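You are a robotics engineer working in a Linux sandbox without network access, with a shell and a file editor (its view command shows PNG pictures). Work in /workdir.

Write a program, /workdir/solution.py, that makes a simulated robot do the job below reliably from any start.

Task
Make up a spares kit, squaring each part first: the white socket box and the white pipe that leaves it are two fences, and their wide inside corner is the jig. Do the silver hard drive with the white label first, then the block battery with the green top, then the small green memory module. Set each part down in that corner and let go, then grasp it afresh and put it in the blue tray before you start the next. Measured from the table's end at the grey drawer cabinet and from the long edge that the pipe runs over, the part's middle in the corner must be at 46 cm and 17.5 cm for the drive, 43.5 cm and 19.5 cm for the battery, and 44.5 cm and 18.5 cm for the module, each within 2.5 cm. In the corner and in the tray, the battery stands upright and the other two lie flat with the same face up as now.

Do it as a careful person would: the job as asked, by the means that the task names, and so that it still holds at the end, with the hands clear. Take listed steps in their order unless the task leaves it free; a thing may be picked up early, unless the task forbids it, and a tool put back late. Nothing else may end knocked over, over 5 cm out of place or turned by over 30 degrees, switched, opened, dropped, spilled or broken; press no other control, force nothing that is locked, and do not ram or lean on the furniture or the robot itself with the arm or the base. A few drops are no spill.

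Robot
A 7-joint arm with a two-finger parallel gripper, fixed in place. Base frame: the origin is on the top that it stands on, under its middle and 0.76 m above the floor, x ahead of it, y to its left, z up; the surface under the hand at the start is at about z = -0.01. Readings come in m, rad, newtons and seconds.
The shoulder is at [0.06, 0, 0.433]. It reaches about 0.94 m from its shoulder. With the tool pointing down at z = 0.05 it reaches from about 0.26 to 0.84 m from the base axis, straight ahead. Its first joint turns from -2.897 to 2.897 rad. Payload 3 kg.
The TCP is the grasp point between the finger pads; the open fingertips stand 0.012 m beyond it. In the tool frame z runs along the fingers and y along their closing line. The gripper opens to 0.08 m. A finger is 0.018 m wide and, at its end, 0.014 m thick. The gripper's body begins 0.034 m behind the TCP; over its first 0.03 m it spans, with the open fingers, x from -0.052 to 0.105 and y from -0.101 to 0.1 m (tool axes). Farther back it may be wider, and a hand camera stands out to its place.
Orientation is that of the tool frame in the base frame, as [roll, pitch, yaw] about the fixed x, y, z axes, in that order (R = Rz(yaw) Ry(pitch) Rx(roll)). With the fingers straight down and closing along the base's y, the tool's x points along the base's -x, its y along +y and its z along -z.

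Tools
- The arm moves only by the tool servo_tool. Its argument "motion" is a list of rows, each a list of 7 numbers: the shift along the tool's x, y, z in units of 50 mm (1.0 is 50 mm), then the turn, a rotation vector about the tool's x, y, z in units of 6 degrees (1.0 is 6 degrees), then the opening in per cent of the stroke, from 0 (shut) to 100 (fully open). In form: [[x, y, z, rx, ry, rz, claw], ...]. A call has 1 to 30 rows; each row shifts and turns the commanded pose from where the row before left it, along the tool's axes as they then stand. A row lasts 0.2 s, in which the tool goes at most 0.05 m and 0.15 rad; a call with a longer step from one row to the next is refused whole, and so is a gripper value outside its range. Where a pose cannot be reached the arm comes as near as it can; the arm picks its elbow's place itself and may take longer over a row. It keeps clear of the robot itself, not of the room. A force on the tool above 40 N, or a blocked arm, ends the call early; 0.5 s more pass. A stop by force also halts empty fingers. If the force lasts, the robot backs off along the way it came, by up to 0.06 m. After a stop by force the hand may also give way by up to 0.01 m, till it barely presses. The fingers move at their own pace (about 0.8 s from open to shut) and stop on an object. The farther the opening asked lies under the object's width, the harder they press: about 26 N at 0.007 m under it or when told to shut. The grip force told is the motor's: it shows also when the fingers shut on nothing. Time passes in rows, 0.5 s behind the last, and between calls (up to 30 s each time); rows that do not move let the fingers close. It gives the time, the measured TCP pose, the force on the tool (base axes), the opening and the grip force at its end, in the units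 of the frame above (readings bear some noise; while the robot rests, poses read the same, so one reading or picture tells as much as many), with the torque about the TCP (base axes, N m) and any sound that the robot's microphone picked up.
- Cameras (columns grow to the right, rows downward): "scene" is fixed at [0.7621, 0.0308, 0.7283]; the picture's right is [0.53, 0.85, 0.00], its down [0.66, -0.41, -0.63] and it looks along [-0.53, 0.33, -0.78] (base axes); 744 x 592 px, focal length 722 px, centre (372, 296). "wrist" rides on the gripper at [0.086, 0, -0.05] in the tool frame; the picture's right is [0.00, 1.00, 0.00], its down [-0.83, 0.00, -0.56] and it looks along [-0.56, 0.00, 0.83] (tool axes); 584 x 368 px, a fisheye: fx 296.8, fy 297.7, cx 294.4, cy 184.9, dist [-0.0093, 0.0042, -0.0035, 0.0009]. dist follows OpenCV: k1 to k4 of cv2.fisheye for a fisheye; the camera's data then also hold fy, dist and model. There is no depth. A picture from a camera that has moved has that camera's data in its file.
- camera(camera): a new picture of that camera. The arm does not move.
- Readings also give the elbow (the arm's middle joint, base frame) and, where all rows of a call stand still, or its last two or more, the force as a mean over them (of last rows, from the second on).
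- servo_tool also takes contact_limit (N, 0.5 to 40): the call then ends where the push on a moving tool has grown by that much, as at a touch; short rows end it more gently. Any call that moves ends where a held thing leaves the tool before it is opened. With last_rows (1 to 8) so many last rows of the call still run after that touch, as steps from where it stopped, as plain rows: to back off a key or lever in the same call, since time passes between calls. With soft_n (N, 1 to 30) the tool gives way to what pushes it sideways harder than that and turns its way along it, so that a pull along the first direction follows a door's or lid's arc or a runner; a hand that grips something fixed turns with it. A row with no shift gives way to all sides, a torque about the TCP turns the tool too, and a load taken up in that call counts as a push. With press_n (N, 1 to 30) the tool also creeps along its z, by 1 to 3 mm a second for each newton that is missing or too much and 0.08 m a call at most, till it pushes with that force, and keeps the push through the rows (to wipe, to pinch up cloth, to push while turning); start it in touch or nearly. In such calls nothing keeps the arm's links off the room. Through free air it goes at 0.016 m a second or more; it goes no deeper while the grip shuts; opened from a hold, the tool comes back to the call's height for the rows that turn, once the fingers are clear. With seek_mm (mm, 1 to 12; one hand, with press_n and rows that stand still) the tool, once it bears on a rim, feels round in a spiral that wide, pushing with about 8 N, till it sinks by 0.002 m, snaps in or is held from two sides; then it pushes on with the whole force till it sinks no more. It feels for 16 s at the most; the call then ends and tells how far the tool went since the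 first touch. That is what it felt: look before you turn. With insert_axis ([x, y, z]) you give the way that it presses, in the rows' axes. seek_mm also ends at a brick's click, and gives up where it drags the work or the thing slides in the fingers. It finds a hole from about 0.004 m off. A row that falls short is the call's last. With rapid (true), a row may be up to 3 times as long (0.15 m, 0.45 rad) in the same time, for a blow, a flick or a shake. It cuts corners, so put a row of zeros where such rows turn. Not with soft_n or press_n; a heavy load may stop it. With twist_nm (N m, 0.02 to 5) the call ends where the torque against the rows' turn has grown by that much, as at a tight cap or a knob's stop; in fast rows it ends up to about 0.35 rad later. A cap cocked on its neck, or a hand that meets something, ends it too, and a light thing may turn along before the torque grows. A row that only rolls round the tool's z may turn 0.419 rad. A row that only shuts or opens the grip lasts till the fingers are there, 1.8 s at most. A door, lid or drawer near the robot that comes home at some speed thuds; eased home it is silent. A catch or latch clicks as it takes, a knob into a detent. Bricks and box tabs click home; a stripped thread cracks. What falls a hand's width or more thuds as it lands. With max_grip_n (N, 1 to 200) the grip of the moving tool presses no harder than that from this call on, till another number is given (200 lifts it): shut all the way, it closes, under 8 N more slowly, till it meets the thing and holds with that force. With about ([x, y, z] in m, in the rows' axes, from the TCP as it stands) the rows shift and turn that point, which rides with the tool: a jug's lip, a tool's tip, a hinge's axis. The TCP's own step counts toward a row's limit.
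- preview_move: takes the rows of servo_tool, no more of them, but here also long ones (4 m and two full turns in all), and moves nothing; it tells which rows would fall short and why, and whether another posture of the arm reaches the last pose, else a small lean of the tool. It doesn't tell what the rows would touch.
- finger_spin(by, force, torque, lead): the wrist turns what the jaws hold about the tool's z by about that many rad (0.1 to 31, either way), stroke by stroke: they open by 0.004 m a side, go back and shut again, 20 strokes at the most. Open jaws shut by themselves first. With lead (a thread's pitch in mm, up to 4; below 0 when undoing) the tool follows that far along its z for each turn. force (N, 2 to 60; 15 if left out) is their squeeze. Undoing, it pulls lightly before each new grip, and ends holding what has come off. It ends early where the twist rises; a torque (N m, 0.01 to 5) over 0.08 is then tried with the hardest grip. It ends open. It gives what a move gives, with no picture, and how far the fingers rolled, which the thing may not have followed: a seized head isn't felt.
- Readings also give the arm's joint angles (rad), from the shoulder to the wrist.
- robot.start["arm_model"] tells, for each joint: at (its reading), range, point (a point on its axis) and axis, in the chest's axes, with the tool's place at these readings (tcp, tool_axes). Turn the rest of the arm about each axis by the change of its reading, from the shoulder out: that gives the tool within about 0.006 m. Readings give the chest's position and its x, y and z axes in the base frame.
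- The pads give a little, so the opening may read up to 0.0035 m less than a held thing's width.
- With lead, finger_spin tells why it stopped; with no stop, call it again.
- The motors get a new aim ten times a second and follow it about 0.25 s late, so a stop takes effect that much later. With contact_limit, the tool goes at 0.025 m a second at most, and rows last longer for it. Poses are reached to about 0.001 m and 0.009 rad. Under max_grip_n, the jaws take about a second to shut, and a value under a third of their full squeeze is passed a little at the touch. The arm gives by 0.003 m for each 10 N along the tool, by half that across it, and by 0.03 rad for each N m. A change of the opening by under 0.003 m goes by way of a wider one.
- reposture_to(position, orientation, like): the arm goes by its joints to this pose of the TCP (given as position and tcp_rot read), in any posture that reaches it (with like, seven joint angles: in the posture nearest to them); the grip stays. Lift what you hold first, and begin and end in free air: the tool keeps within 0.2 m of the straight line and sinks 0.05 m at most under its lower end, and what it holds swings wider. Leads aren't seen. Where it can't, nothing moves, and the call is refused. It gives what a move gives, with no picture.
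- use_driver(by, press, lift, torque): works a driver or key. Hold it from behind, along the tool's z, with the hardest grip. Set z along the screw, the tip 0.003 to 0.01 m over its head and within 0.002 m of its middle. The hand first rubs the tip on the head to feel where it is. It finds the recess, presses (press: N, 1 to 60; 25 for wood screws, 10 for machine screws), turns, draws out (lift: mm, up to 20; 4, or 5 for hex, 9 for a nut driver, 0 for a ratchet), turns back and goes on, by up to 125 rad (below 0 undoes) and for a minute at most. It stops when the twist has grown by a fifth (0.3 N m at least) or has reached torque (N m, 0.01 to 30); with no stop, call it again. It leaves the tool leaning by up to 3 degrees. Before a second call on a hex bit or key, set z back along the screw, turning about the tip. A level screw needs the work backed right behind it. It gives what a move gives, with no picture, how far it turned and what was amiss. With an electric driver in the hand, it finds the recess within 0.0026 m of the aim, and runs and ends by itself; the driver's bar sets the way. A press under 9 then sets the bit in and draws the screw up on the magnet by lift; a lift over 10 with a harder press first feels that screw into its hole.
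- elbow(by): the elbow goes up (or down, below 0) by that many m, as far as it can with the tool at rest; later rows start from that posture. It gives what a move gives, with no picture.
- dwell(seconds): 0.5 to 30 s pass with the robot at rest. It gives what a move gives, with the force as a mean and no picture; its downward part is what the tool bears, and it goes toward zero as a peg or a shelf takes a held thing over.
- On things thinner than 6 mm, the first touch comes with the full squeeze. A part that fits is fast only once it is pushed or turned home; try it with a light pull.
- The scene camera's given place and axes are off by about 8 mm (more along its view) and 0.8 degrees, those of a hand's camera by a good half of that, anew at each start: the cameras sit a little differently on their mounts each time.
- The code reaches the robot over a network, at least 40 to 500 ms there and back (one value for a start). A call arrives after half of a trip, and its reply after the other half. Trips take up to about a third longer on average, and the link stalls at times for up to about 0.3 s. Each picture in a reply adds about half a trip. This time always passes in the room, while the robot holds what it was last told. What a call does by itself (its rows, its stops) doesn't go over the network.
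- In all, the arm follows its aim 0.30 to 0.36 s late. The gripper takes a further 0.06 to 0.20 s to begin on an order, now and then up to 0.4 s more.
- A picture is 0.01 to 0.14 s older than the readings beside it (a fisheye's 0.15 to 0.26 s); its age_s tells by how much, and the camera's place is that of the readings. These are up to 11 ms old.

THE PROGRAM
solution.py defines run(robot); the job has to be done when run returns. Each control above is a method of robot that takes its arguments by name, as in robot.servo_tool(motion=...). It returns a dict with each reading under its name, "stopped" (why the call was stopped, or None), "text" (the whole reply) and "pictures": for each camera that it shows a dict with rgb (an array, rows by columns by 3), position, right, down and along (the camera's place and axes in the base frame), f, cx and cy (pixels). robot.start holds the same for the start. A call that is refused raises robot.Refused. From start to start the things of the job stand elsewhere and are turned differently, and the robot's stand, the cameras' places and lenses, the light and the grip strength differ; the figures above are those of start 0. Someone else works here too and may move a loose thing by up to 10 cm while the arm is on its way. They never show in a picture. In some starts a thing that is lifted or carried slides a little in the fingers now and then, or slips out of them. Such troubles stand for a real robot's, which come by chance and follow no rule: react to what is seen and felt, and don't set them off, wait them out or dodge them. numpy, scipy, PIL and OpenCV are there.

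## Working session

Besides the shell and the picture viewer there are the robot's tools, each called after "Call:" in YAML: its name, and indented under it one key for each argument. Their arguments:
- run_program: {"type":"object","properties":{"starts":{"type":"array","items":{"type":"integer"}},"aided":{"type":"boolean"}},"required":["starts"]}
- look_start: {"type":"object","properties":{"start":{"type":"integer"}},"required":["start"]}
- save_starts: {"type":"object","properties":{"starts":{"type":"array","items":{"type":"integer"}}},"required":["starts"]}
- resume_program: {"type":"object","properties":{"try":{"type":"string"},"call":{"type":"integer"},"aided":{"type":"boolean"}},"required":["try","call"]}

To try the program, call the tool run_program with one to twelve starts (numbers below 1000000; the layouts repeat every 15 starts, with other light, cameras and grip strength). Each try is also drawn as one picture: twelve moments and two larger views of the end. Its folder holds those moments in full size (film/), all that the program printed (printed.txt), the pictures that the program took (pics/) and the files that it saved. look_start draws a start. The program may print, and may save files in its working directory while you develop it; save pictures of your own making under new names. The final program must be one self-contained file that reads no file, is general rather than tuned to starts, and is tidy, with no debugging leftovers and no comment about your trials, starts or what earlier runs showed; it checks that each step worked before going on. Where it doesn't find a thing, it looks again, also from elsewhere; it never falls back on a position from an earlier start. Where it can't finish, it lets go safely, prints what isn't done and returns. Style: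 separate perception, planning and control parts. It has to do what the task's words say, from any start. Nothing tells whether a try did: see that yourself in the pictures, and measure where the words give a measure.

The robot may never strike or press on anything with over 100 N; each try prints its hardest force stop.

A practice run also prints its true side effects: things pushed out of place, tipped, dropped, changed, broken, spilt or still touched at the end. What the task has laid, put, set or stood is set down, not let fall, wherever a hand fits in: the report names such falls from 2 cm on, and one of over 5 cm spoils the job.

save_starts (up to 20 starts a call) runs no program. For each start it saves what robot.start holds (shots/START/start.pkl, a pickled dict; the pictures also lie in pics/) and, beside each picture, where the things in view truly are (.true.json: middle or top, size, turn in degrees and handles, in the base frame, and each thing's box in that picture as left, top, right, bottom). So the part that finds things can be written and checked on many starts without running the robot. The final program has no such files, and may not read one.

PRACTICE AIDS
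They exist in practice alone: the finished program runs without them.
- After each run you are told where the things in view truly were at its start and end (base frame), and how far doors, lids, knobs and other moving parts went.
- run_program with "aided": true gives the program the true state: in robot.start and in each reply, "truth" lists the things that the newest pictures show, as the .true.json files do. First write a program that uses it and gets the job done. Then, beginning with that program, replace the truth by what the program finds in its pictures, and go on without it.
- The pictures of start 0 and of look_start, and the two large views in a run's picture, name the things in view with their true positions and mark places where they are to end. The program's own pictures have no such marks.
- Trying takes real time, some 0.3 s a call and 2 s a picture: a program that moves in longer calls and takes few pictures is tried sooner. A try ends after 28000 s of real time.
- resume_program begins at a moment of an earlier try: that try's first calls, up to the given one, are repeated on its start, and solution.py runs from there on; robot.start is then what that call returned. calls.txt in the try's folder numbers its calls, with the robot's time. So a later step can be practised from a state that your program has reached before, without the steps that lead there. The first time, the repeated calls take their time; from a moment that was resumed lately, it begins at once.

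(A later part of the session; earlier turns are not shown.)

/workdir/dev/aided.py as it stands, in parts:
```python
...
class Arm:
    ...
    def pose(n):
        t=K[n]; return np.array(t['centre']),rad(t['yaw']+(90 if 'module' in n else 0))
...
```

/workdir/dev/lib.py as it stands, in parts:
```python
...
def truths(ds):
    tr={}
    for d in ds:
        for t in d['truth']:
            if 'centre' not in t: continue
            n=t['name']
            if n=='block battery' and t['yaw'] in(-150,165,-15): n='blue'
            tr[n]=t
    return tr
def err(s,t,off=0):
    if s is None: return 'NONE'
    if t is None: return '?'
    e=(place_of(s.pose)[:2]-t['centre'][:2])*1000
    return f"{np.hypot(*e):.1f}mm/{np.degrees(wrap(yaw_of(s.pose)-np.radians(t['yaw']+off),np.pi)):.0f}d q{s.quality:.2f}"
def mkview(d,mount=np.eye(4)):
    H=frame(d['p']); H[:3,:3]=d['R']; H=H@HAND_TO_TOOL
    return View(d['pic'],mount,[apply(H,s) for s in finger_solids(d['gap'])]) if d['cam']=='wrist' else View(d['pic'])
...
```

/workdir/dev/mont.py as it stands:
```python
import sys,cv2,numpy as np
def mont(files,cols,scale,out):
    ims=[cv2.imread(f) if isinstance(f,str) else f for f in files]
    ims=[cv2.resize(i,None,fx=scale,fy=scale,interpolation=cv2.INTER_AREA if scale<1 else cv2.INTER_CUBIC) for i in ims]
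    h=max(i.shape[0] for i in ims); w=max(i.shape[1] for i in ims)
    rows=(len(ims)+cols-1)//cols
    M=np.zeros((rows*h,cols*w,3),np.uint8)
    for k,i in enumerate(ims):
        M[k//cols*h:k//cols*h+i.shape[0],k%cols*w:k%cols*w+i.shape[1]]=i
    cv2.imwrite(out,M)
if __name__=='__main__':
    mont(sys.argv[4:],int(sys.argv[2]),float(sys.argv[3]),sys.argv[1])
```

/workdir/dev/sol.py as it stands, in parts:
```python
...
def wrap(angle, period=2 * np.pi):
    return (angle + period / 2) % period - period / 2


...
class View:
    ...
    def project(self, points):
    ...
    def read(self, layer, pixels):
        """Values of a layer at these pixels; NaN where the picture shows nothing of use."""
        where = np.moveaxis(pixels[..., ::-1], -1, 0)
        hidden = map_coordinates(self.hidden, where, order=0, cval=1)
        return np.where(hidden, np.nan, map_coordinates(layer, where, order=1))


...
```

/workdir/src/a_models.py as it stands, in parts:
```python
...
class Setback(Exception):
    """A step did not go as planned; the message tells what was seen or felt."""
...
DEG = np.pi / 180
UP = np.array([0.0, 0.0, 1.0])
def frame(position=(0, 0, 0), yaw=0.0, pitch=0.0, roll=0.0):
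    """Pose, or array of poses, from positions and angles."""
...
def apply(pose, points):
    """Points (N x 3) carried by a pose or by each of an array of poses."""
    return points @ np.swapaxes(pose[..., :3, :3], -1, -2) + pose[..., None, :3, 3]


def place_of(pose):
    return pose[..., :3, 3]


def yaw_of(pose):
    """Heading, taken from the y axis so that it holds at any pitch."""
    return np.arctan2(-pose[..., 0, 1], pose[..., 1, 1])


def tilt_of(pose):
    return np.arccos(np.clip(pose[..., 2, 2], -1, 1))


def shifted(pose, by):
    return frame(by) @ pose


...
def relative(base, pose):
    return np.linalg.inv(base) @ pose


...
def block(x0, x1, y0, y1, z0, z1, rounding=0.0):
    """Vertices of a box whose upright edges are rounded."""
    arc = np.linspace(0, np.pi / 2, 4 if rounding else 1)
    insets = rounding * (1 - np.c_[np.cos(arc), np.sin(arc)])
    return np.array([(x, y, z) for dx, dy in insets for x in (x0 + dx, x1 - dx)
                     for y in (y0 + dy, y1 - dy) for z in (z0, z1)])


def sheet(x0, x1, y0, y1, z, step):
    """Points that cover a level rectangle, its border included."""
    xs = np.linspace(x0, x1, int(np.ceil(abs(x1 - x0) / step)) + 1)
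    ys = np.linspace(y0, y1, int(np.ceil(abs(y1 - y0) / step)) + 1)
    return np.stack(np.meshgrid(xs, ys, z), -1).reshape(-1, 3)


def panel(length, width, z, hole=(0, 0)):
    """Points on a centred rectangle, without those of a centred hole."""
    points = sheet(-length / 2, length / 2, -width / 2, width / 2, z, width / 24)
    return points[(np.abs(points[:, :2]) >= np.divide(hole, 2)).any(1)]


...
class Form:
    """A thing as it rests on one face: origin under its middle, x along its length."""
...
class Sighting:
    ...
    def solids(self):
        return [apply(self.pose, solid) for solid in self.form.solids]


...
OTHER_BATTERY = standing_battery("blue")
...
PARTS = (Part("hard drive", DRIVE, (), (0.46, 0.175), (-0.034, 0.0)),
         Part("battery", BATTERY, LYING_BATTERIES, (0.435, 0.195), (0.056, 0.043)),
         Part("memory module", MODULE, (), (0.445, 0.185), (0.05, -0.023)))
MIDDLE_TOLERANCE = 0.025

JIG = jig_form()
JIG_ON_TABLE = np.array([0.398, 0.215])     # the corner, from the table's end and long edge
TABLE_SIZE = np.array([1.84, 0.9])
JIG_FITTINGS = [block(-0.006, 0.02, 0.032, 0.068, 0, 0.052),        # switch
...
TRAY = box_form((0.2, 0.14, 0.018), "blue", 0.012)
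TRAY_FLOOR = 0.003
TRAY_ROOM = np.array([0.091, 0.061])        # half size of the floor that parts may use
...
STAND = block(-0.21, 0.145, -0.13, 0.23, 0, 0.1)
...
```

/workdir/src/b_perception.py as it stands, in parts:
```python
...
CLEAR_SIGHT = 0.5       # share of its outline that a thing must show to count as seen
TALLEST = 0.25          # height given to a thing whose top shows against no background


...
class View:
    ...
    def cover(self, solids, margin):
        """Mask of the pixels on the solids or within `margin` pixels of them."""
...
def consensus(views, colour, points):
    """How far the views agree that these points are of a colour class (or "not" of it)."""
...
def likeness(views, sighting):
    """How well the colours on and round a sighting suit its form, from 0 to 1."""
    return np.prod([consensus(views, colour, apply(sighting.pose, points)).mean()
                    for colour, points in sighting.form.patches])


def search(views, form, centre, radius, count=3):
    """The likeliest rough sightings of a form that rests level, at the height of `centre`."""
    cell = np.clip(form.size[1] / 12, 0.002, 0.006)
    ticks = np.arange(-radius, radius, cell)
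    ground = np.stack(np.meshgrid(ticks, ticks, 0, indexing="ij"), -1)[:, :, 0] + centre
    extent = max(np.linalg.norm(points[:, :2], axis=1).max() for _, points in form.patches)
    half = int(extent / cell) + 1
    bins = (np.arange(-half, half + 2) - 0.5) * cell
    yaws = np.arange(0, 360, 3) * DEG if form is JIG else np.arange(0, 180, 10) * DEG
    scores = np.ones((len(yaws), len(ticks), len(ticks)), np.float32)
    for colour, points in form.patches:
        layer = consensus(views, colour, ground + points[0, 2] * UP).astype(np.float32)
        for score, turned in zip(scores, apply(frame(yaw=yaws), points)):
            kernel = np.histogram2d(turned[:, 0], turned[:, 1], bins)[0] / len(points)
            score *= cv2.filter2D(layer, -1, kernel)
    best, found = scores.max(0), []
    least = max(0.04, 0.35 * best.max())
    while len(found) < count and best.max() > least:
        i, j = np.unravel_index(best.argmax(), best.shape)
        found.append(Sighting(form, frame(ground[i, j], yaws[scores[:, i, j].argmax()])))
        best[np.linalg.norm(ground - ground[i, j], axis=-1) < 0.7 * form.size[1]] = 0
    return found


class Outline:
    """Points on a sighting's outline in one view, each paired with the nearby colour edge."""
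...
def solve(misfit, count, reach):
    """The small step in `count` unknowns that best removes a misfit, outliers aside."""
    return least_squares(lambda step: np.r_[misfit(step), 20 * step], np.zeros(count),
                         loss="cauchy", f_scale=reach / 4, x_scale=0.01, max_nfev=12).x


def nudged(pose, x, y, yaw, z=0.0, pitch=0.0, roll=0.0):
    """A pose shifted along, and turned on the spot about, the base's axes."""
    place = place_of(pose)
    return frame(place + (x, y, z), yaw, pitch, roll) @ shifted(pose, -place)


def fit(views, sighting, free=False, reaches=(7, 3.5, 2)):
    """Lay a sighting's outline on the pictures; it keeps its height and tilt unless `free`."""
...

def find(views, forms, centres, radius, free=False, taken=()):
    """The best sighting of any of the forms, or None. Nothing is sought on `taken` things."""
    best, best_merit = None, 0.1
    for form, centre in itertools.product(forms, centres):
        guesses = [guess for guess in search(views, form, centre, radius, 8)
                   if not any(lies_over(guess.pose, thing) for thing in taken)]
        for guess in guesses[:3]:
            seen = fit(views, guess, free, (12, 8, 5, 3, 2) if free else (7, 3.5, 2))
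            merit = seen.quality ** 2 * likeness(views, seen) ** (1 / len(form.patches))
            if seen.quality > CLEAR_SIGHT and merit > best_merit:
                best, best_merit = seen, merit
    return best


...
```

View /workdir/start0/pics/000_scene.png

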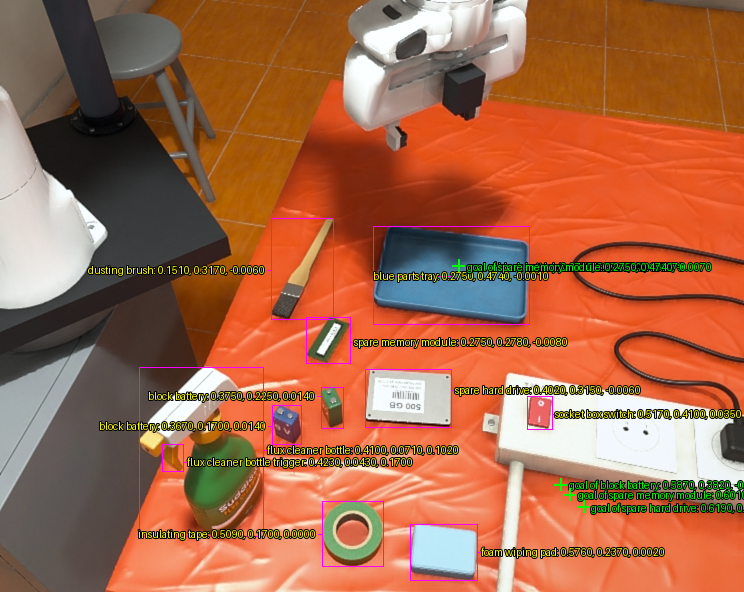

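```bash
cd /workdir && cat > dev/showring.py <<'EOF'
import pickle,sys,numpy as np
sys.path.insert(0,'dev')
from mont import mont
D=pickle.load(open(f'runs/{sys.argv[1]}/views.pkl','rb'))['views']
print([ (i,d['tag']) for i,d in enumerate(D)])
idx=[int(x) for x in sys.argv[2:]]
mont([np.ascontiguousarray(D[i]['pic']['rgb'][:,:,::-1]) for i in idx],3,1,'dev/m1.png')
EOF
python dev/showring.py 005_start2 4 5 6 7 8 9; cat shots/0/pics/*scene.true.json | head -c 3000; ls shots/0 shots/0/pics
```

```text
[(0, 'start'), (1, 'start'), (2, 'over'), (3, 'over'), (4, 'ring'), (5, 'ring'), (6, 'ring'), (7, 'ring'), (8, 'ring'), (9, 'jig'), (10, 'high spare hard drive'), (11, 'low spare hard drive'), (12, 'lifted'), (13, 'carried'), (14, 'lowered'), (15, 'corner spare hard drive'), (16, 'low spare hard drive'), (17, 'lifted'), (18, 'carried'), (19, 'lowered'), (20, 'tray spare hard drive'), (21, 'high block battery'), (22, 'low block battery'), (23, 'lifted'), (24, 'carried'), (25, 'lowered'), (26, 'corner block battery'), (27, 'low block battery'), (28, 'lifted'), (29, 'carried'), (30, 'lowered'), (31, 'tray block battery'), (32, 'high spare memory module'), (33, 'low spare memory module'), (34, 'lifted'), (35, 'carried'), (36, 'lowered'), (37, 'corner spare memory module'), (38, 'low spare memory module'), (39, 'lifted'), (40, 'carried'), (41, 'lowered'), (42, 'tray spare memory module'), (43, 'end'), (44, 'end')]
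{"time_s": 0.0, "things": [{"name": "spare hard drive", "centre": [0.402, 0.315, -0.006], "size": [0.1, 0.07, 0.007], "yaw": -127.0, "tilt": 0, "foot_top_z": [-0.01, -0.003], "box": [365, 369, 451, 427]}, {"name": "orange work table", "top": [0.751, 0.907, -0.01], "size": [1.825, 0.89], "yaw": -135.0}, {"name": "blue parts tray", "top": [0.275, 0.474, -0.007], "size": [0.18, 0.12], "yaw": -132.0}, {"name": "block battery", "centre": [0.375, 0.225, 0.014], "size": [0.026, 0.017, 0.048], "yaw": -9.0, "tilt": 0, "foot_top_z": [-0.01, 0.038], "box": [321, 387, 343, 428]}, {"name": "spare memory module", "centre": [0.275, 0.278, -0.008], "size": [0.03, 0.068, 0.003], "yaw": -147.0, "tilt": 0, "foot_top_z": [-0.01, -0.007], "box": [306, 317, 350, 363]}, {"name": "blue parts tray", "centre": [0.275, 0.474, -0.001], "size": [0.2, 0.14, 0.018], "yaw": -132.0, "tilt": 0, "foot_top_z": [-0.01, 0.008], "box": [373, 226, 529, 324]}, {"name": "dusting brush", "centre": [0.151, 0.317, -0.006], "size": [0.188, 0.026, 0.008], "yaw": -51.0, "tilt": 0, "foot_top_z": [-0.01, -0.001], "box": [271, 218, 333, 319]}, {"name": "socket box switch", "centre": [0.517, 0.41, 0.035], "handles": [[0.517, 0.409, 0.04]], "moves": "turns", "axis": [0.71, 0.71, 0.0], "pivot": [0.516, 0.41, 0.032], "now": 12.0, "shut_open": [-12.0, 12.0], "box": [527, 396, 552, 429]}, {"name": "block battery", "centre": [0.367, 0.17, 0.014], "size": [0.026, 0.017, 0.048], "yaw": -150.0, "tilt": 0, "foot_top_z": [-0.01, 0.038], "box": [272, 405, 301, 444]}, {"name": "flux cleaner bottle", "centre": [0.41, 0.071, 0.102], "size": [0.099, 0.052, 0.225], "yaw": 115.0, "tilt": 0, "foot_top_z": [-0.01, 0.215], "box": [139, 367, 263, 536]}, {"name": "flux cleaner bottle trigger", "centre": [0.423, 0.043, 0.17], "handles": [[0.426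, 0.037, 0.165]], "moves": "turns", "axis": [0.91, 0.42, 0.0], "pivot": [0.421, 0.047, 0.193], "now": -0.0, "shut_open": [0.0, 20.0], "box": [162, 444, 183, 471]}, {"name": "insulating tape", "centre": [0.509, 0.17, 0.0], "size": [0.062, 0.062, 0.019], "yaw": -135.0, "tilt": 0, "foot_top_z": [-0.01, 0.009], "box": [322, 501, 383, 566]}, {"name": "foam wiping pad", "centre": [0.576, 0.237, 0.002], "corners": [[0.573, 0.2, 0.006], [0.612, 0.247, 0.005], [0.58, 0.274, -0.002], [0.541, 0.227, -0.001]], "top_z": 0.014, "box": [410, 524, 477, 580]}]}shots/0:
pics
start.pkl

shots/0/pics:
000_scene.json
000_scene.png
000_scene.true.json
000_wrist.json
000_wrist.png
000_wrist.true.json
```

View /workdir/dev/m1.png

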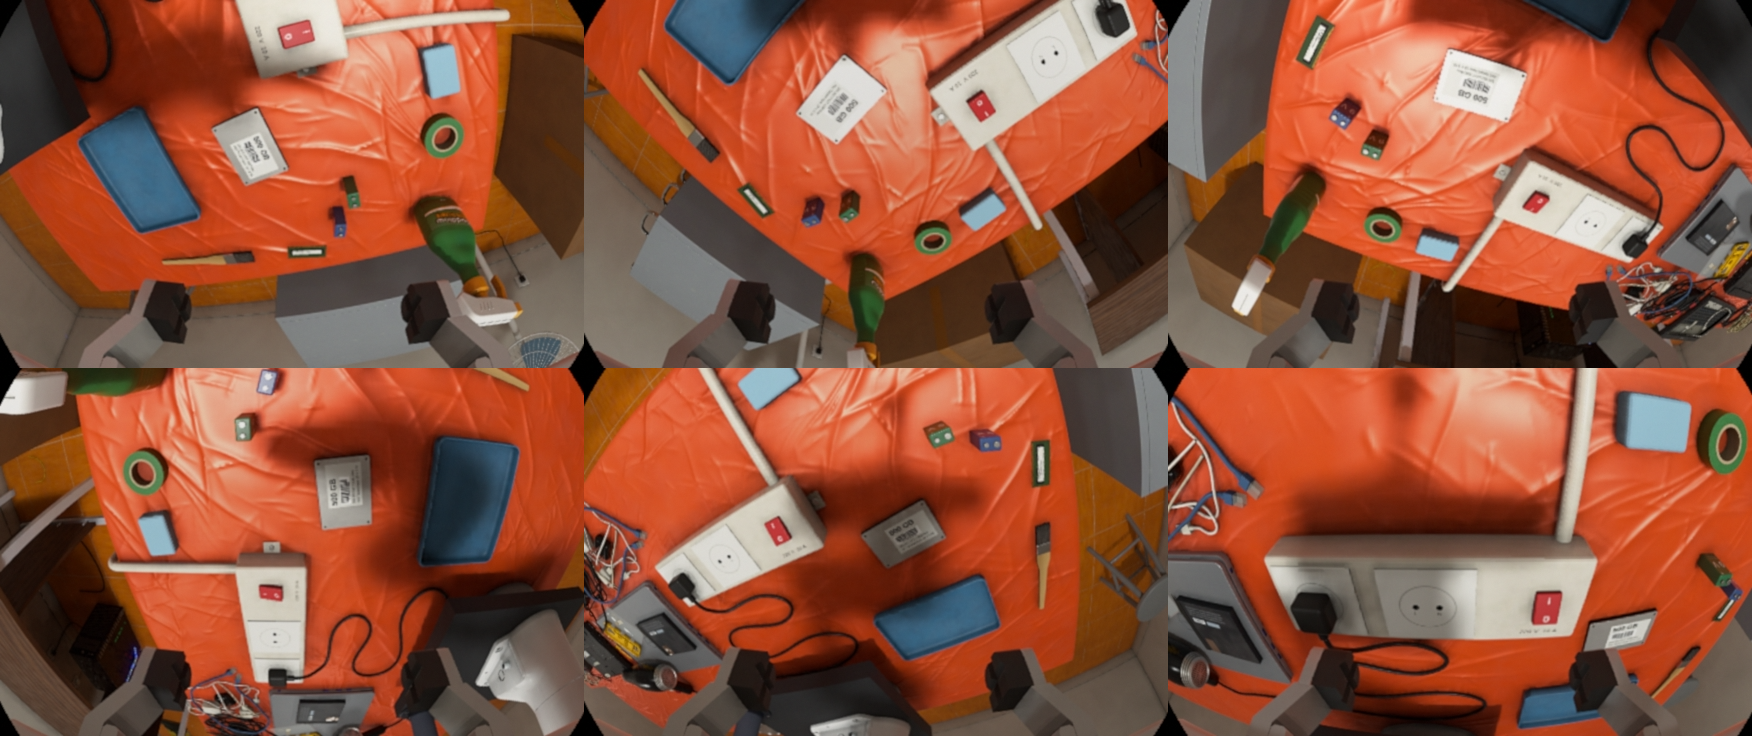

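```bash
cd /workdir && cat > dev/crops2.py <<'EOF'
from lib import *
rows=[]
for run in ['004_start0','004_start8','005_start1','005_start3','005_start6']:
    D=pickle.load(open(f'runs/{run}/views.pkl','rb'))['views']; tr=truths(D[:10])
    R=[d for d in D if d['tag']=='ring']
    for mode in (0,1):
      for n,half in(('spare memory module',36),('block battery',28),('blue',28),('flux cleaner bottle',80)):
        for d in R[0:5:2]+[R[1]]:
            v=mkview(d); c=v.project(np.array(tr[n]['centre'],float))
            im=d['pic']['rgb'][:,:,::-1] if not mode else (np.dstack([v.layers['blue']+v.layers['pale'],v.layers['green']+v.layers['pale'],v.layers['pale']+.4*v.layers['cloth']]).clip(0,1)*255).astype(np.uint8)
            k=54/half; rows.append(cv2.warpAffine(np.ascontiguousarray(im),np.array([[k,0,54-k*c[0]],[0,k,54-k*c[1]]]),(108,108),flags=cv2.INTER_CUBIC))
mont(rows,16,1,'dev/m1.png')
m=pickle.load(open('runs/005_start3/views.pkl','rb'))['model']; print(m)
for s in range(15):
    st=pickle.load(open(f'shots/{s}/start.pkl','rb')); print(s,st['chest position'],st['arm_model']['joints'][1]['point'] if 'joints' in st['arm_model'] else '')
EOF
PYTHONPATH=dev python dev/crops2.py
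```

```text
Traceback (most recent call last):
  File "/workdir/dev/crops2.py", line 1, in <module>
    from lib import *
  File "/workdir/dev/lib.py", line 4, in <module>
    from sol import *
  File "/workdir/dev/sol.py", line 9, in <module>
    import cv2
ModuleNotFoundError: No module named 'cv2'
```

View /workdir/dev/m1.png

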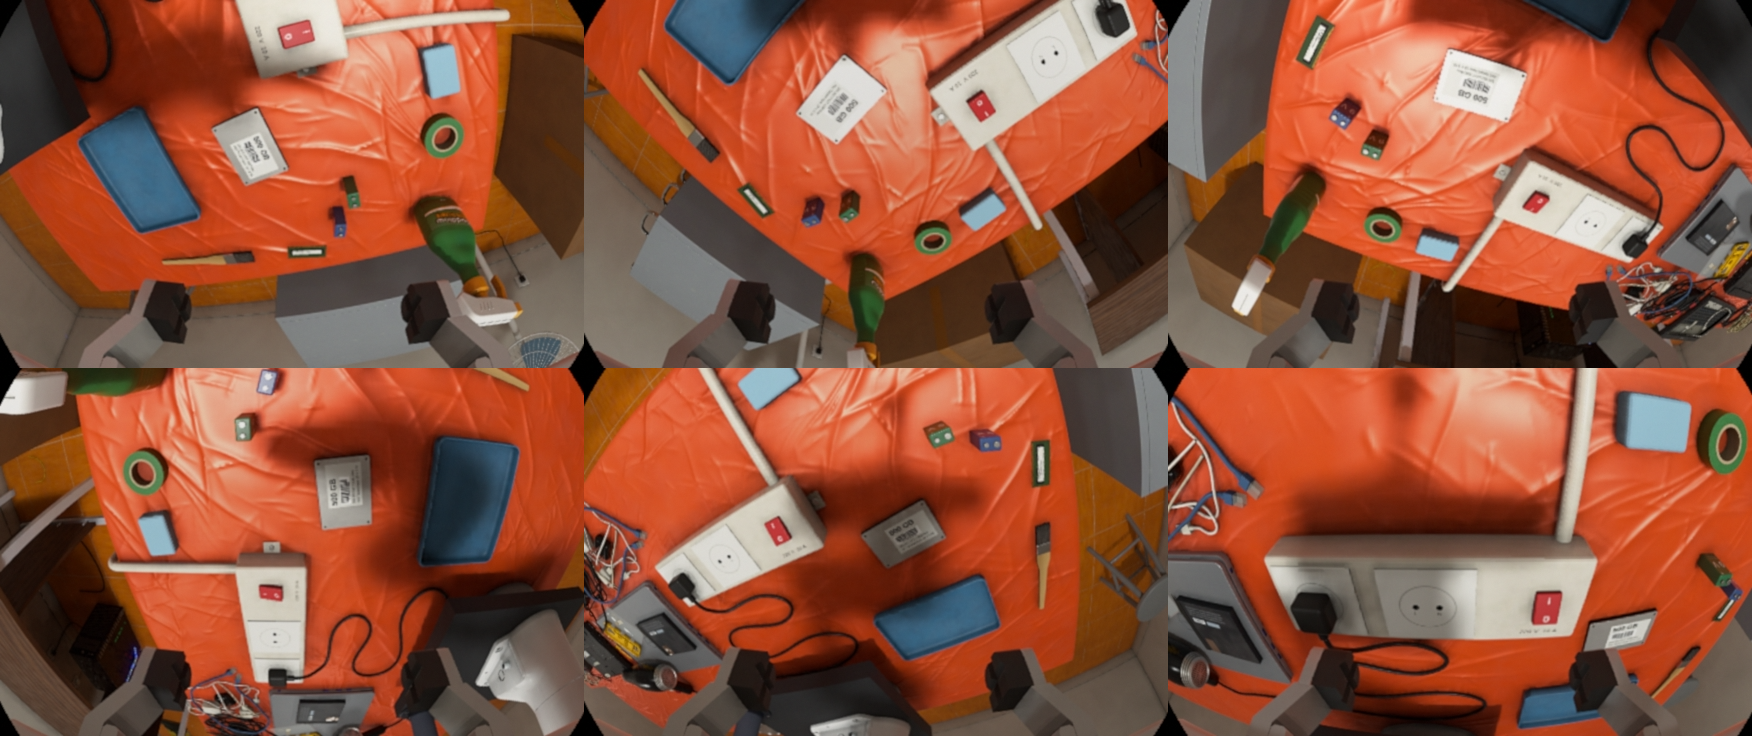

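```bash
cd /workdir && python dev/crops2.py
```

```text
Traceback (most recent call last):
  File "/workdir/dev/crops2.py", line 9, in <module>
    v=mkview(d); c=v.project(np.array(tr[n]['centre'],float))
                                      ~~^^^
KeyError: 'block battery'
```

View /workdir/dev/m1.png

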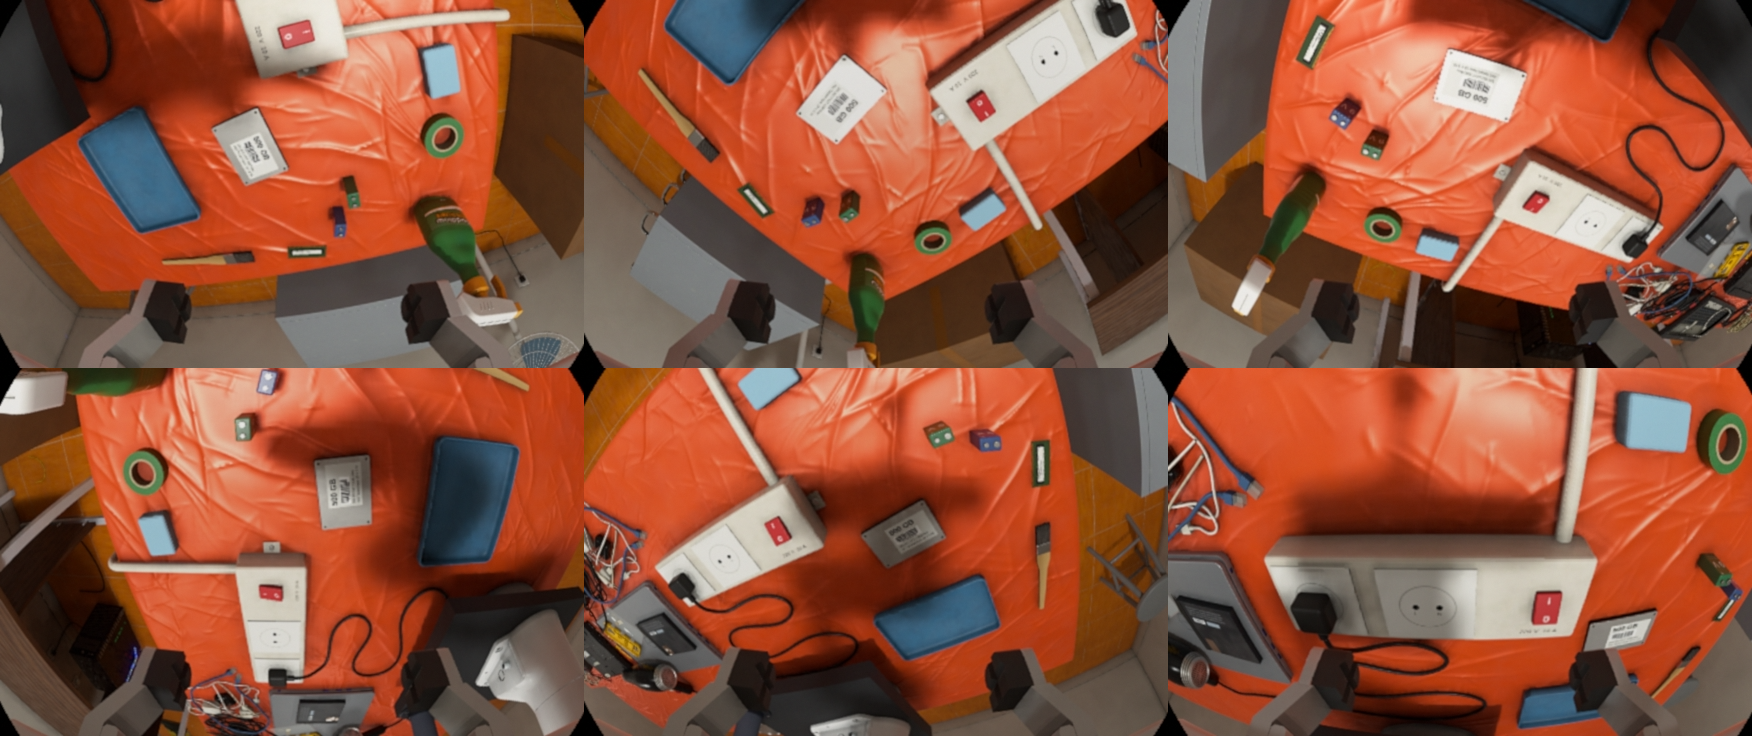

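```bash
cd /workdir && python - <<'EOF'
s=open('dev/lib.py').read()
s=s.replace("""    tr={}
    for d in ds:
        for t in d['truth']:
            if 'centre' not in t: continue
            n=t['name']
            if n=='block battery' and t['yaw'] in(-150,165,-15): n='blue'
""","""    tr={}
    ty=[t['yaw'] for d in ds for t in d['truth'] if t['name']=='orange work table'][0]
    for d in ds:
        for t in d['truth']:
            if 'centre' not in t: continue
            n=t['name']
            if n=='block battery' and abs(wrap(t['yaw']-ty+15,360))<.6: n='blue'
""")
open('dev/lib.py','w').write(s)
EOF
python dev/crops2.py
```

```text
Traceback (most recent call last):
  File "/workdir/dev/crops2.py", line 4, in <module>
    D=pickle.load(open(f'runs/{run}/views.pkl','rb'))['views']; tr=truths(D[:10])
                                                                   ~~~~~~^^^^^^^^
  File "/workdir/dev/lib.py", line 9, in truths
    ty=[t['yaw'] for d in ds for t in d['truth'] if t['name']=='orange work table'][0]
       ~~~~~~~~~~~~~~~~~~~~~~~~~~~~~~~~~~~~~~~~~~~~~~~~~~~~~~~~~~~~~~~~~~~~~~~~~~~~^^^
IndexError: list index out of range
```

```bash
cd /workdir && sed -i "s/ty=\[t\['yaw'\] for d in ds for t in d\['truth'\] if t\['name'\]=='orange work table'\]\[0\]/ty=[t['yaw'] for d in ds for t in d['truth'] if t['name'] in('orange work table','insulating tape')][0]/" dev/lib.py && python dev/crops2.py
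```

```text
{'at': [0.25848, -0.19164, 0.02827, 2.58728, 0.00803, 0.74578, 0.28047], 'range': [[-2.86234, 2.86234], [-1.72788, 1.72788], [-2.86234, 2.86234], [0.10472, 3.03687], [-2.86234, 2.86234], [-0.57596, 3.12414], [-3.64774, 2.07694]], 'point': [[0.06, 0.0, 0.0], [0.06, 0.0, 0.0], [0.0018, -0.0154, 0.3103], [0.0795, 0.0076, 0.326], [0.3879, 0.0971, 0.0999], [0.3879, 0.0971, 0.0999], [0.4725, 0.1215, -0.0071]], 'axis': [[0.0, 0.0, 1.0], [-0.2557, 0.9668, 0.0], [-0.1841, -0.0487, 0.9817], [-0.2824, 0.9593, -0.0054], [0.6521, 0.1879, -0.7345], [-0.2768, 0.9609, 0.0], [0.0, 0.0, -1.0]], 'slides': [False, False, False, False, False, False, False], 'tcp': [0.4725, 0.1215, -0.1071], 'tool_axes': [[-1.0, -0.0001, 0.0], [-0.0001, 1.0, 0.0], [0.0, 0.0, -1.0]]}
0 [0.0, -0.0, 0.4329] 
1 [-0.0, 0.0, 0.4329] 
2 [-0.0001, 0.0001, 0.4331] 
3 [-0.0001, 0.0002, 0.4329] 
4 [-0.0001, 0.0001, 0.4332] 
5 [0.0001, 0.0001, 0.4331] 
6 [0.0001, -0.0002, 0.4329] 
7 [-0.0, 0.0001, 0.433] 
8 [-0.0001, -0.0001, 0.4329] 
9 [-0.0001, 0.0001, 0.4332] 
10 [0.0001, 0.0001, 0.4332] 
11 [0.0001, -0.0001, 0.4329] 
12 [0.0001, -0.0, 0.4331] 
13 [-0.0001, 0.0001, 0.4331] 
14 [0.0, 0.0, 0.4329] 
```

View /workdir/dev/m1.png

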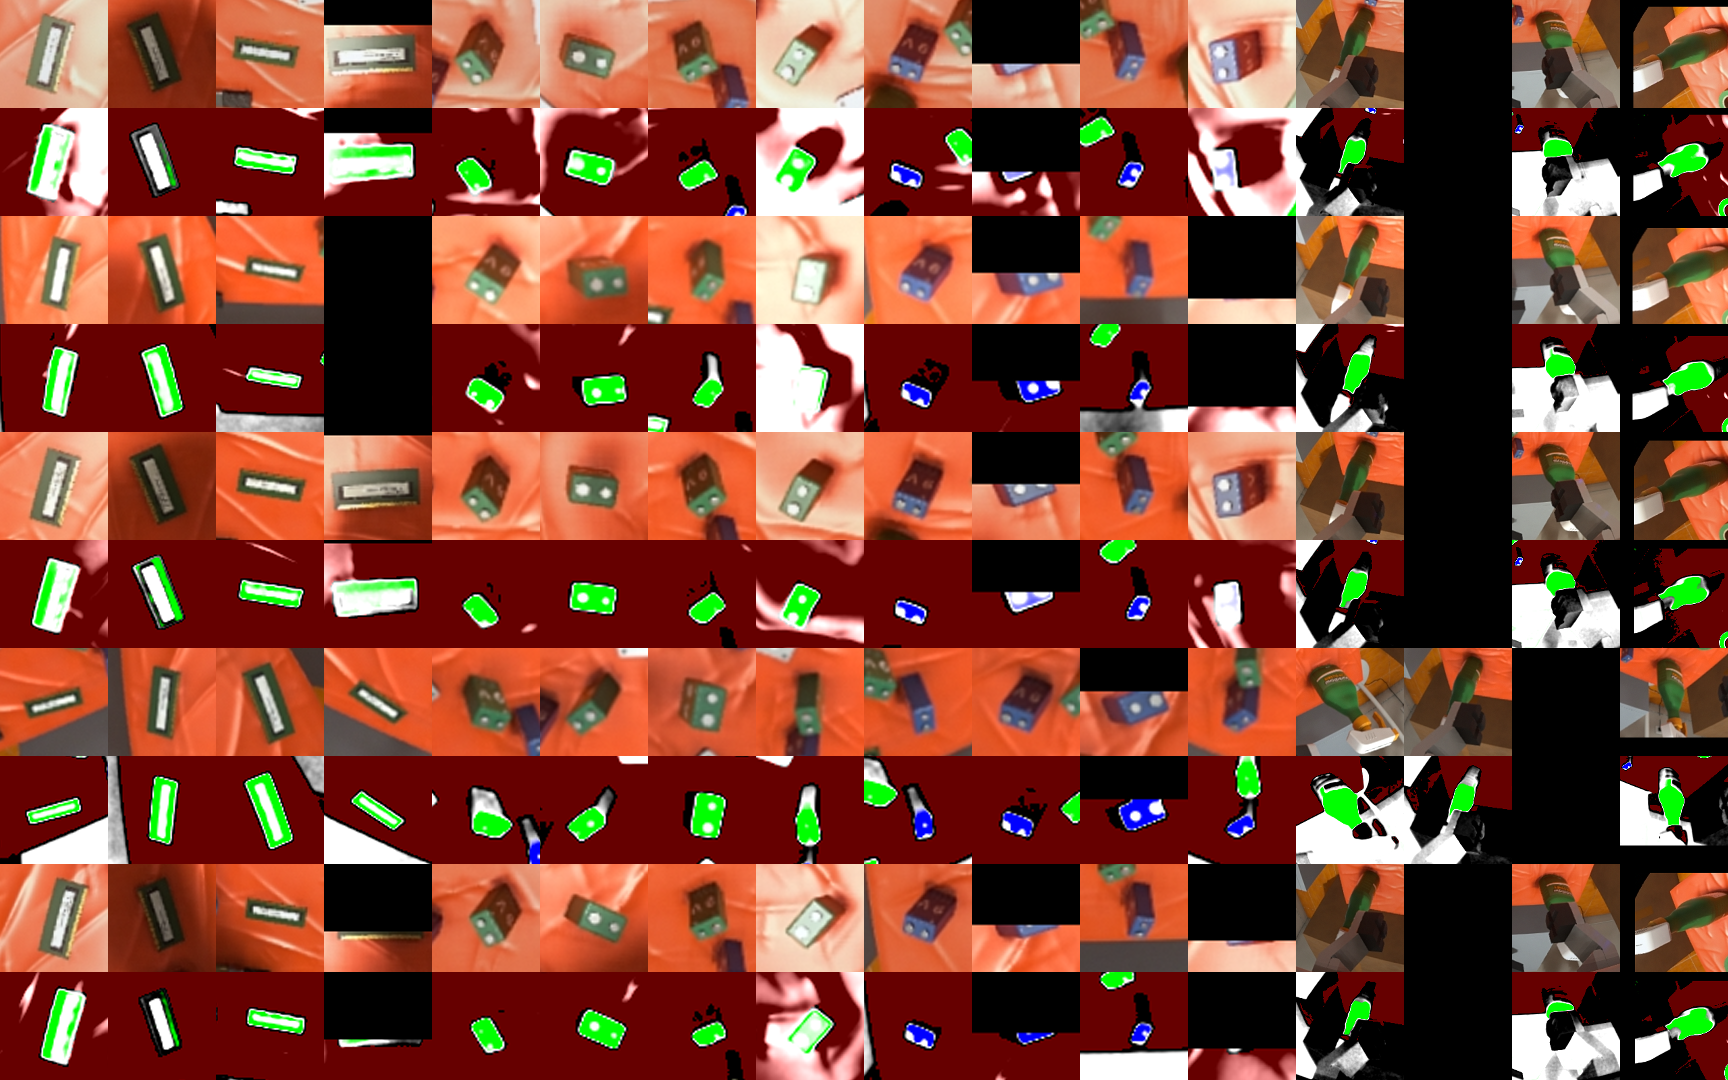

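```bash
cd /workdir && python - <<'EOF'
s=open('src/a_models.py').read()
s=s.replace('''MIDDLE_TOLERANCE = 0.025
''','''MIDDLE_TOLERANCE = 0.025

BOTTLE = Form((0.1, 0.1, 0.23), "green", [("green", panel(0.025, 0.025, 0.1))],
              [block(-0.052, 0.052, -0.052, 0.052, 0, 0.23, 0.05)])
''')
s=s.replace('''    """Points that cover a level rectangle, its border included."""''','''    """Points that cover a level rectangle, its border included, at one or more heights."""''')
open('src/a_models.py','w').write(s)

s=open('src/b_perception.py').read()
i=s.index('def find(views')
s=s[:i]+'''def merit(views, sighting):
    """Outline and colours in one figure, by which sightings of any form compare."""
    return sighting.quality ** 2 * likeness(views, sighting) ** (1 / len(sighting.form.patches))


def best_of(views, sightings):
    """The most convincing of some sightings; None if none convinces."""
    clear = [seen for seen in sightings
             if seen.quality > CLEAR_SIGHT and merit(views, seen) > LEAST_MERIT]
    return max(clear, key=lambda seen: merit(views, seen), default=None)


def lies_over(pose, thing):
    """Whether a pose's origin is within the footprint of a thing's main solid."""
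    local, body = place_of(relative(thing.pose, pose))[:2], thing.form.solids[0][:, :2]
    return bool(np.all((body.min(0) < local) & (local < body.max(0))))


def bedded(sighting, tray):
    """A sighting laid level on what is under it: the tray's floor or the table."""
    floor = tray.pose[2, 3] + TRAY_FLOOR * lies_over(sighting.pose, tray)
    return replace(sighting, pose=frame((*sighting.pose[:2, 3], floor), yaw_of(sighting.pose)))


def find_resting(views, form, centre, tray):
    """A form that rests level on the table or in the tray, or None."""
    guesses = search(views, form, centre, SEARCH_RADIUS, 5)
    return best_of(views, [fit(views, bedded(guess, tray)) for guess in guesses])


def find_astray(views, part, centre, radius, tray):
    """A part that may also have tipped over, lean or lie on something else, or None."""
    guesses = [guess for form in (part.form, *part.fallen) for height in (0, 0.012, 0.025, 0.04)
               for guess in search(views, form, (*centre[:2], tray.pose[2, 3] + height), radius)]
    seen = best_of(views, [fit(views, guess, True, WIDE_REACHES) for guess in guesses])
    if seen is None:
        return None
    level = fit(views, bedded(seen, tray))
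    return level if level.quality > seen.quality - 0.12 else seen


def studs_ahead(views, lying):
    """A lying battery's sighting, turned if need be so that its x points to its studs."""
    length, width, height = lying.form.size
    end = sheet(length / 2, length / 2 + 0.002, -0.4 * width, 0.4 * width,
                np.linspace(0.1, 0.9, 9) * height, 0.002)
    poses = lying.pose @ frame(yaw=[0, np.pi])
    shine = consensus(views, "pale", apply(poses, end)).mean(1)
    return replace(lying, pose=poses[shine.argmax()])


def calibrate(views, things, mount):
    """Adjust the hand camera's mount, and the things on the table, till all views agree.

    The things keep their heights. The views are updated.
    """
    def adjust(step):
        new_mount = mount @ frame(step[:3], *step[3:6])
        for view in views:
            view.pose = view.given @ new_mount
        return new_mount, [replace(thing, pose=nudged(thing.pose, *move))
                           for thing, move in zip(things, step[6:].reshape(-1, 3))]

    def misfit(step):
        return np.concatenate([outline.misfit(thing.pose)
                               for thing, own in zip(adjust(step)[1], outlines) for outline in own])

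    unknowns = 6 + 3 * len(things)
    adjust(np.zeros(unknowns))
    for reach in (20, *WIDE_REACHES):
        outlines = [[Outline(view, thing, reach) for view in views] for thing in things]
        mount, things = adjust(solve(misfit, unknowns, reach))
    return mount, things


def on_table(points, border=0.02):
    """Whether points in the jig's frame lie over the table, short of its border."""
    measures = points[..., :2] + JIG_ON_TABLE
    return np.all((measures > border) & (measures < TABLE_SIZE - border), axis=-1)


def clutter_heights(views, jig, known):
    """Heights of unknown things over FIELD; what too few views show counts as taken.

    A point in the air is empty if some view sees the cloth or a known thing through it.
    """
    inside = on_table(FIELD)
    ground, heights = FIELD[inside], np.zeros(inside.sum())
    backdrops = [np.maximum(view.layers["cloth"], view.cover(known, 2)) for view in views]
    for height in np.arange(0.002, CLUTTER_HEIGHT, 0.005):
        left, witnesses = np.arange(len(ground)), np.zeros(len(ground))
        for view, backdrop in zip(views, backdrops):
            points, eye = ground[left] + height * UP, place_of(relative(jig.pose, view.pose))
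            behind = eye + (points - eye) * eye[2] / (eye[2] - height)
            vote = view.read(backdrop, view.project(apply(jig.pose, points)))
            witnesses[left] += np.isfinite(vote)
            left = left[np.isnan(vote) | ((vote < 0.5) & on_table(behind))]
        grounded = heights[left] > height - 0.005
        heights[left[grounded | (witnesses[left] >= 3)]] = height + 0.003
    field = np.zeros(inside.shape, np.float32)
    field[inside] = heights
    return field


@dataclass
class Scene:
    """All that is known of the table."""
    jig: Sighting
    tray: Sighting
    parts: dict         # Part: Sighting, for those that were seen
    bystanders: dict    # Form: Sighting
    clutter: np.ndarray = None

    def things(self):
        return [self.jig, self.tray, *self.parts.values(), *self.bystanders.values()]

    def rests_well(self, part):
        seen = self.parts.get(part)
        return seen is not None and seen.form is part.form and tilt_of(seen.pose) < 6 * DEG

    def in_jig(self, part):
        local = relative(self.jig.pose, self.parts[part].pose)
        miss = np.linalg.norm(place_of(local)[:2] + JIG_ON_TABLE - part.middle)
        square = abs(wrap(yaw_of(local), np.pi / 2)) < 5 * DEG
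        return self.rests_well(part) and square and miss < MIDDLE_TOLERANCE - 0.003

    def in_tray(self, part):
        if not self.rests_well(part):
            return False
        local = relative(self.tray.pose, self.parts[part].pose)
        extent = np.abs(apply(local, part.form.solids[0])[:, :2]).max(0)
        return np.all(extent < TRAY_ROOM + 0.006) and local[2, 3] < TRAY_FLOOR + 0.003


def read_scene(views, jig, centre, bystanders):
    """The scene in some views. Earlier `bystanders` are kept unless they are seen anew."""
    centre = np.array([*centre[:2], jig.pose[2, 3]])
    tray = best_of(views, [fit(views, guess, reaches=WIDE_REACHES)
                           for guess in search(views, TRAY, centre, SEARCH_RADIUS)])
    if tray is None:
        raise Setback("the tray is not in sight")
    parts = {part: find_resting(views, part.form, centre, tray) for part in PARTS}
    others = [find_resting(views, OTHER_BATTERY, centre, tray)]
    others += [bottle for bottle in search(views, BOTTLE, centre, SEARCH_RADIUS, 1)]
    scene = Scene(jig, tray, {part: seen for part, seen in parts.items() if seen},
                  bystanders | {seen.form: seen for seen in others if seen})
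    known = [solid for thing in scene.things() for solid in thing.solids()]
    return replace(scene, clutter=clutter_heights(views, jig, [STAND, *known]))


'''
s=s.replace('''TALLEST = 0.25          # height given to a thing whose top shows against no background
''','''LEAST_MERIT = 0.18
WIDE_REACHES = (14, 8, 5, 3, 2)     # pixels within which edges are sought, pass by pass
SEARCH_RADIUS = 0.45
CLUTTER_HEIGHT = 0.065
FIELD_CELL = 0.004
FIELD = grid((-0.06, 0.2, 0), 0.56, FIELD_CELL)     # the mapped area, in the jig's frame
''')
s=s.replace('''    ticks = np.arange(-radius, radius, cell)
    ground = np.stack(np.meshgrid(ticks, ticks, 0, indexing="ij"), -1)[:, :, 0] + centre
''','''    ground = grid(centre, radius, cell)
''').replace('(len(yaws), len(ticks), len(ticks))','(len(yaws), *ground.shape[:2])')
open('src/b_perception.py','w').write(s)

s=open('src/a_models.py').read()
s=s.replace('''def panel(''','''def grid(centre, radius, cell):
    """A level square of points, indexed by x and y."""
    ticks = np.arange(-radius, radius, cell)
    return np.stack(np.meshgrid(ticks, ticks, 0, indexing="ij"), -1)[:, :, 0] + centre


def panel(''')
open('src/a_models.py','w').write(s.rstrip('\n')+'\n\n\n')
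EOF
cat > dev/t2.py <<'EOF'
from lib import *
ims=[]; out={}
for run in ['004_start0','004_start8','005_start1','005_start2','005_start3','005_start6']:
    D=pickle.load(open(f'runs/{run}/views.pkl','rb'))['views']; tr=truths(D[:10]); tz=tr['spare hard drive']['foot_top_z'][0]; t=time.time()
    sv=mkview(D[0]); hint=[search([sv],f,np.array([.06,0,0]),.95)[0] for f in (JIG,TRAY)]
    R=[d for d in D if d['tag'] in('ring','jig')]; V=[mkview(d) for d in R]
    c=(place_of(hint[0].pose)+place_of(hint[1].pose))/2
    th=[search(V[:5],h.form,c,.45)[0] for h in hint]
    m,th=calibrate(V[:5],th,np.eye(4)); z1=(V[0].given-V[0].pose)[2,3]
    sc=read_scene(V[:5],th[0],c,{})
    th=[replace(x,pose=shifted(x.pose,tz*UP)) for x in sc.things() if x.form is not BOTTLE]; m=relative(V[0].given,shifted(V[0].pose,tz*UP)); m1=place_of(m)*1000
    m,th=calibrate(V,th,m)
    print(run,round(time.time()-t,1),'z1',round((z1-tz)*1000,1),m1.round(1),(place_of(m)*1000).round(1),(Rotation.from_matrix(m[:3,:3]).as_rotvec()*1000).round(1),'jig',((apply(th[0].pose,np.array([[.007,.05,0]]))[0,:2]-tr['socket box switch']['centre'][:2])*1000).round(1),np.degrees(yaw_of(th[0].pose)).round(2),round(fit(V,th[0]).quality,2),round(likeness(V,th[0]),2))
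    t=time.time(); V=V[:5]; sc=read_scene(V,th[0],c,{}); out[run]=(m,th[0].pose,sc.tray.pose,sc.clutter)
    for s,n,off in((sc.tray,'blue parts tray',0),(sc.parts.get(PARTS[0]),'spare hard drive',0),(sc.parts.get(PARTS[1]),'block battery',0),(sc.bystanders.get(OTHER_BATTERY),'blue',0),(sc.parts.get(PARTS[2]),'spare memory module',90)):
        print('    ',n,err(s,tr.get(n),off),s and round(merit(V,s),2),'others',s and [(round(float(merit(V,x)),2),round(float(x.quality),2)) for x in [fit(V,g) for g in search(V,s.form,c,.45,5)[1:]]])
    print('     bottle',[(err(b,tr['flux cleaner bottle']),round(float(likeness(V,b)),2)) for b in search(V,BOTTLE,c+tz*UP,.45)],round(time.time()-t,1))
    H=sc.clutter.T[::-1]
    im=cv2.applyColorMap(np.clip(H/.065*255,0,255).astype(np.uint8),cv2.COLORMAP_JET); im[H==0]=0; ims.append(cv2.resize(im,None,fx=2,fy=2,interpolation=0))
mont(ims,3,1,'dev/m1.png'); pickle.dump(out,open('dev/cal.pkl','wb'))
EOF
python dev/t2.py
```

```text
004_start0 7.0 z1 -2.1 [-10.7  -1.9  -3.7] [ 3.4 -2.3 -2.7] [-8.1  3.7  6.9] jig [-1.3  0.5] 44.91 0.74 0.66
     blue parts tray 1.5mm/-0d q0.91 0.81 others [(0.01, 0.13), (0.01, 0.1)]
     spare hard drive 0.3mm/-0d q0.91 0.72 others [(0.05, 0.24), (0.03, 0.21), (0.13, 0.43), (0.06, 0.28)]
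     block battery 1.4mm/-2d q0.69 0.35 others [(0.03, 0.28), (0.0, 0.08), (0.01, 0.14), (0.01, 0.13)]
     blue 1.2mm/-1d q0.77 0.41 others [(0.0, 0.0), (0.01, 0.12), (0.0, 0.0), (0.0, 0.0)]
     spare memory module 0.8mm/0d q0.95 0.62 others [(0.03, 0.31), (0.02, 0.23), (0.02, 0.22), (0.0, 0.0)]
     bottle [('15.7mm/-85d q0.00', 0.95)] 4.3
004_start8 6.9 z1 -3.5 [10.8 -4.6 -7.4] [-2.1 -5.2 -5.4] [-8.2 -2.5  0.9] jig [0.3 1.4] 0.07 0.75 0.71
     blue parts tray 1.0mm/0d q0.79 0.62 others [(0.01, 0.11), (0.01, 0.1)]
     spare hard drive 0.6mm/-0d q0.93 0.76 others [(0.05, 0.24), (0.06, 0.28), (0.03, 0.19), (0.01, 0.1)]
     block battery 0.2mm/-2d q0.82 0.47 others [(0.03, 0.27), (0.04, 0.29), (0.03, 0.29), (0.03, 0.27)]
     blue 0.5mm/-2d q0.93 0.59 others [(0.02, 0.23), (0.08, 0.52), (0.06, 0.4), (0.09, 0.48)]
     spare memory module 0.8mm/0d q0.96 0.62 others [(0.02, 0.22), (0.02, 0.22), (0.01, 0.14), (0.02, 0.19)]
     bottle [('5.0mm/-60d q0.00', 0.95)] 4.3
005_start1 7.1 z1 -0.9 [11.5 -1.2 -2. ] [-1.8 -1.7 -0.5] [-3.3  5.2  7.6] jig [ 0.  -0.2] 44.91 0.7 0.73
     blue parts tray 0.9mm/-0d q0.88 0.76 others [(0.01, 0.09), (0.01, 0.14)]
     spare hard drive 0.9mm/0d q0.99 0.94 others [(0.04, 0.23), (0.18, 0.52), (0.0, 0.02), (0.01, 0.14)]
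     block battery 1.0mm/-1d q0.80 0.47 others [(0.01, 0.13), (0.01, 0.19), (0.01, 0.18), (0.01, 0.14)]
     blue 0.7mm/-1d q0.86 0.48 others [(0.01, 0.12), (0.0, 0.09), (0.01, 0.17), (0.01, 0.11)]
     spare memory module 1.2mm/0d q1.00 0.69 others [(0.01, 0.12), (0.02, 0.2), (0.0, 0.0), (0.03, 0.32)]
     bottle [('19.7mm/-65d q0.00', 0.95)] 4.6
005_start2 6.4 z1 1.7 [-8.  -2.8  0.2] [-1.5 -3.   1.6] [-2.6  4.7 -8.1] jig [ 0.4 -1.9] -179.88 0.75 0.72
     blue parts tray 1.4mm/-0d q0.89 0.77 others [(0.07, 0.33), (0.04, 0.26)]
     spare hard drive 0.7mm/0d q0.98 0.93 others [(0.19, 0.53), (0.0, 0.0), (0.16, 0.48), (0.1, 0.44)]
     block battery 0.3mm/1d q0.83 0.49 others [(0.02, 0.23), (0.01, 0.19)]
     blue 0.1mm/0d q0.86 0.5 others [(0.04, 0.34), (0.01, 0.19), (0.02, 0.23)]
     spare memory module 0.7mm/-0d q1.00 0.69 others [(0.18, 0.58), (0.12, 0.54)]
     bottle [('20.1mm/-60d q0.00', 0.96), ('53.4mm/-20d q0.00', 0.43)] 3.9
005_start3 6.5 z1 -1.3 [ 9.6  0.5 -1.2] [-0.1 -0.4  0.7] [ 2.5  1.4 -2.4] jig [-0.3 -0.9] -179.97 0.76 0.73
     blue parts tray 0.2mm/0d q0.85 0.7 others [(0.03, 0.23), (0.01, 0.1)]
     spare hard drive 0.4mm/0d q0.99 0.96 others [(0.05, 0.28), (0.04, 0.25), (0.01, 0.13), (0.01, 0.12)]
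     block battery 0.4mm/-0d q0.84 0.53 others [(0.03, 0.27), (0.04, 0.29), (0.04, 0.31), (0.04, 0.29)]
     blue 0.4mm/-1d q0.80 0.45 others [(0.43, 0.77), (0.0, 0.0)]
     spare memory module 0.5mm/0d q1.00 0.76 others [(0.28, 0.64)]
     bottle [('22.4mm/-60d q0.00', 0.97), ('54.6mm/-60d q0.00', 0.52)] 4.0
005_start6 6.1 z1 -8.9 [18.5  3.5 -8.4] [ 1.6  2.4 -7.3] [ -3.1 -14.3   6.1] jig [-0.5  0.4] 44.74 0.69 0.73
     blue parts tray 1.6mm/-0d q0.83 0.67 others [(0.01, 0.13), (0.01, 0.15)]
     spare hard drive 0.4mm/-0d q0.95 0.85 others [(0.04, 0.23), (0.02, 0.15), (0.01, 0.1), (0.01, 0.12)]
     block battery 0.7mm/-1d q0.85 0.52 others [(0.02, 0.2), (0.02, 0.3), (0.05, 0.31), (0.02, 0.25)]
     blue 0.9mm/1d q0.89 0.52 others [(0.01, 0.12), (0.0, 0.11), (0.01, 0.13), (0.0, 0.0)]
     spare memory module 1.1mm/-0d q1.00 0.69 others [(0.03, 0.27), (0.0, 0.0), (0.11, 0.52), (0.02, 0.24)]
     bottle [('14.6mm/-85d q0.00', 0.95)] 4.1
```

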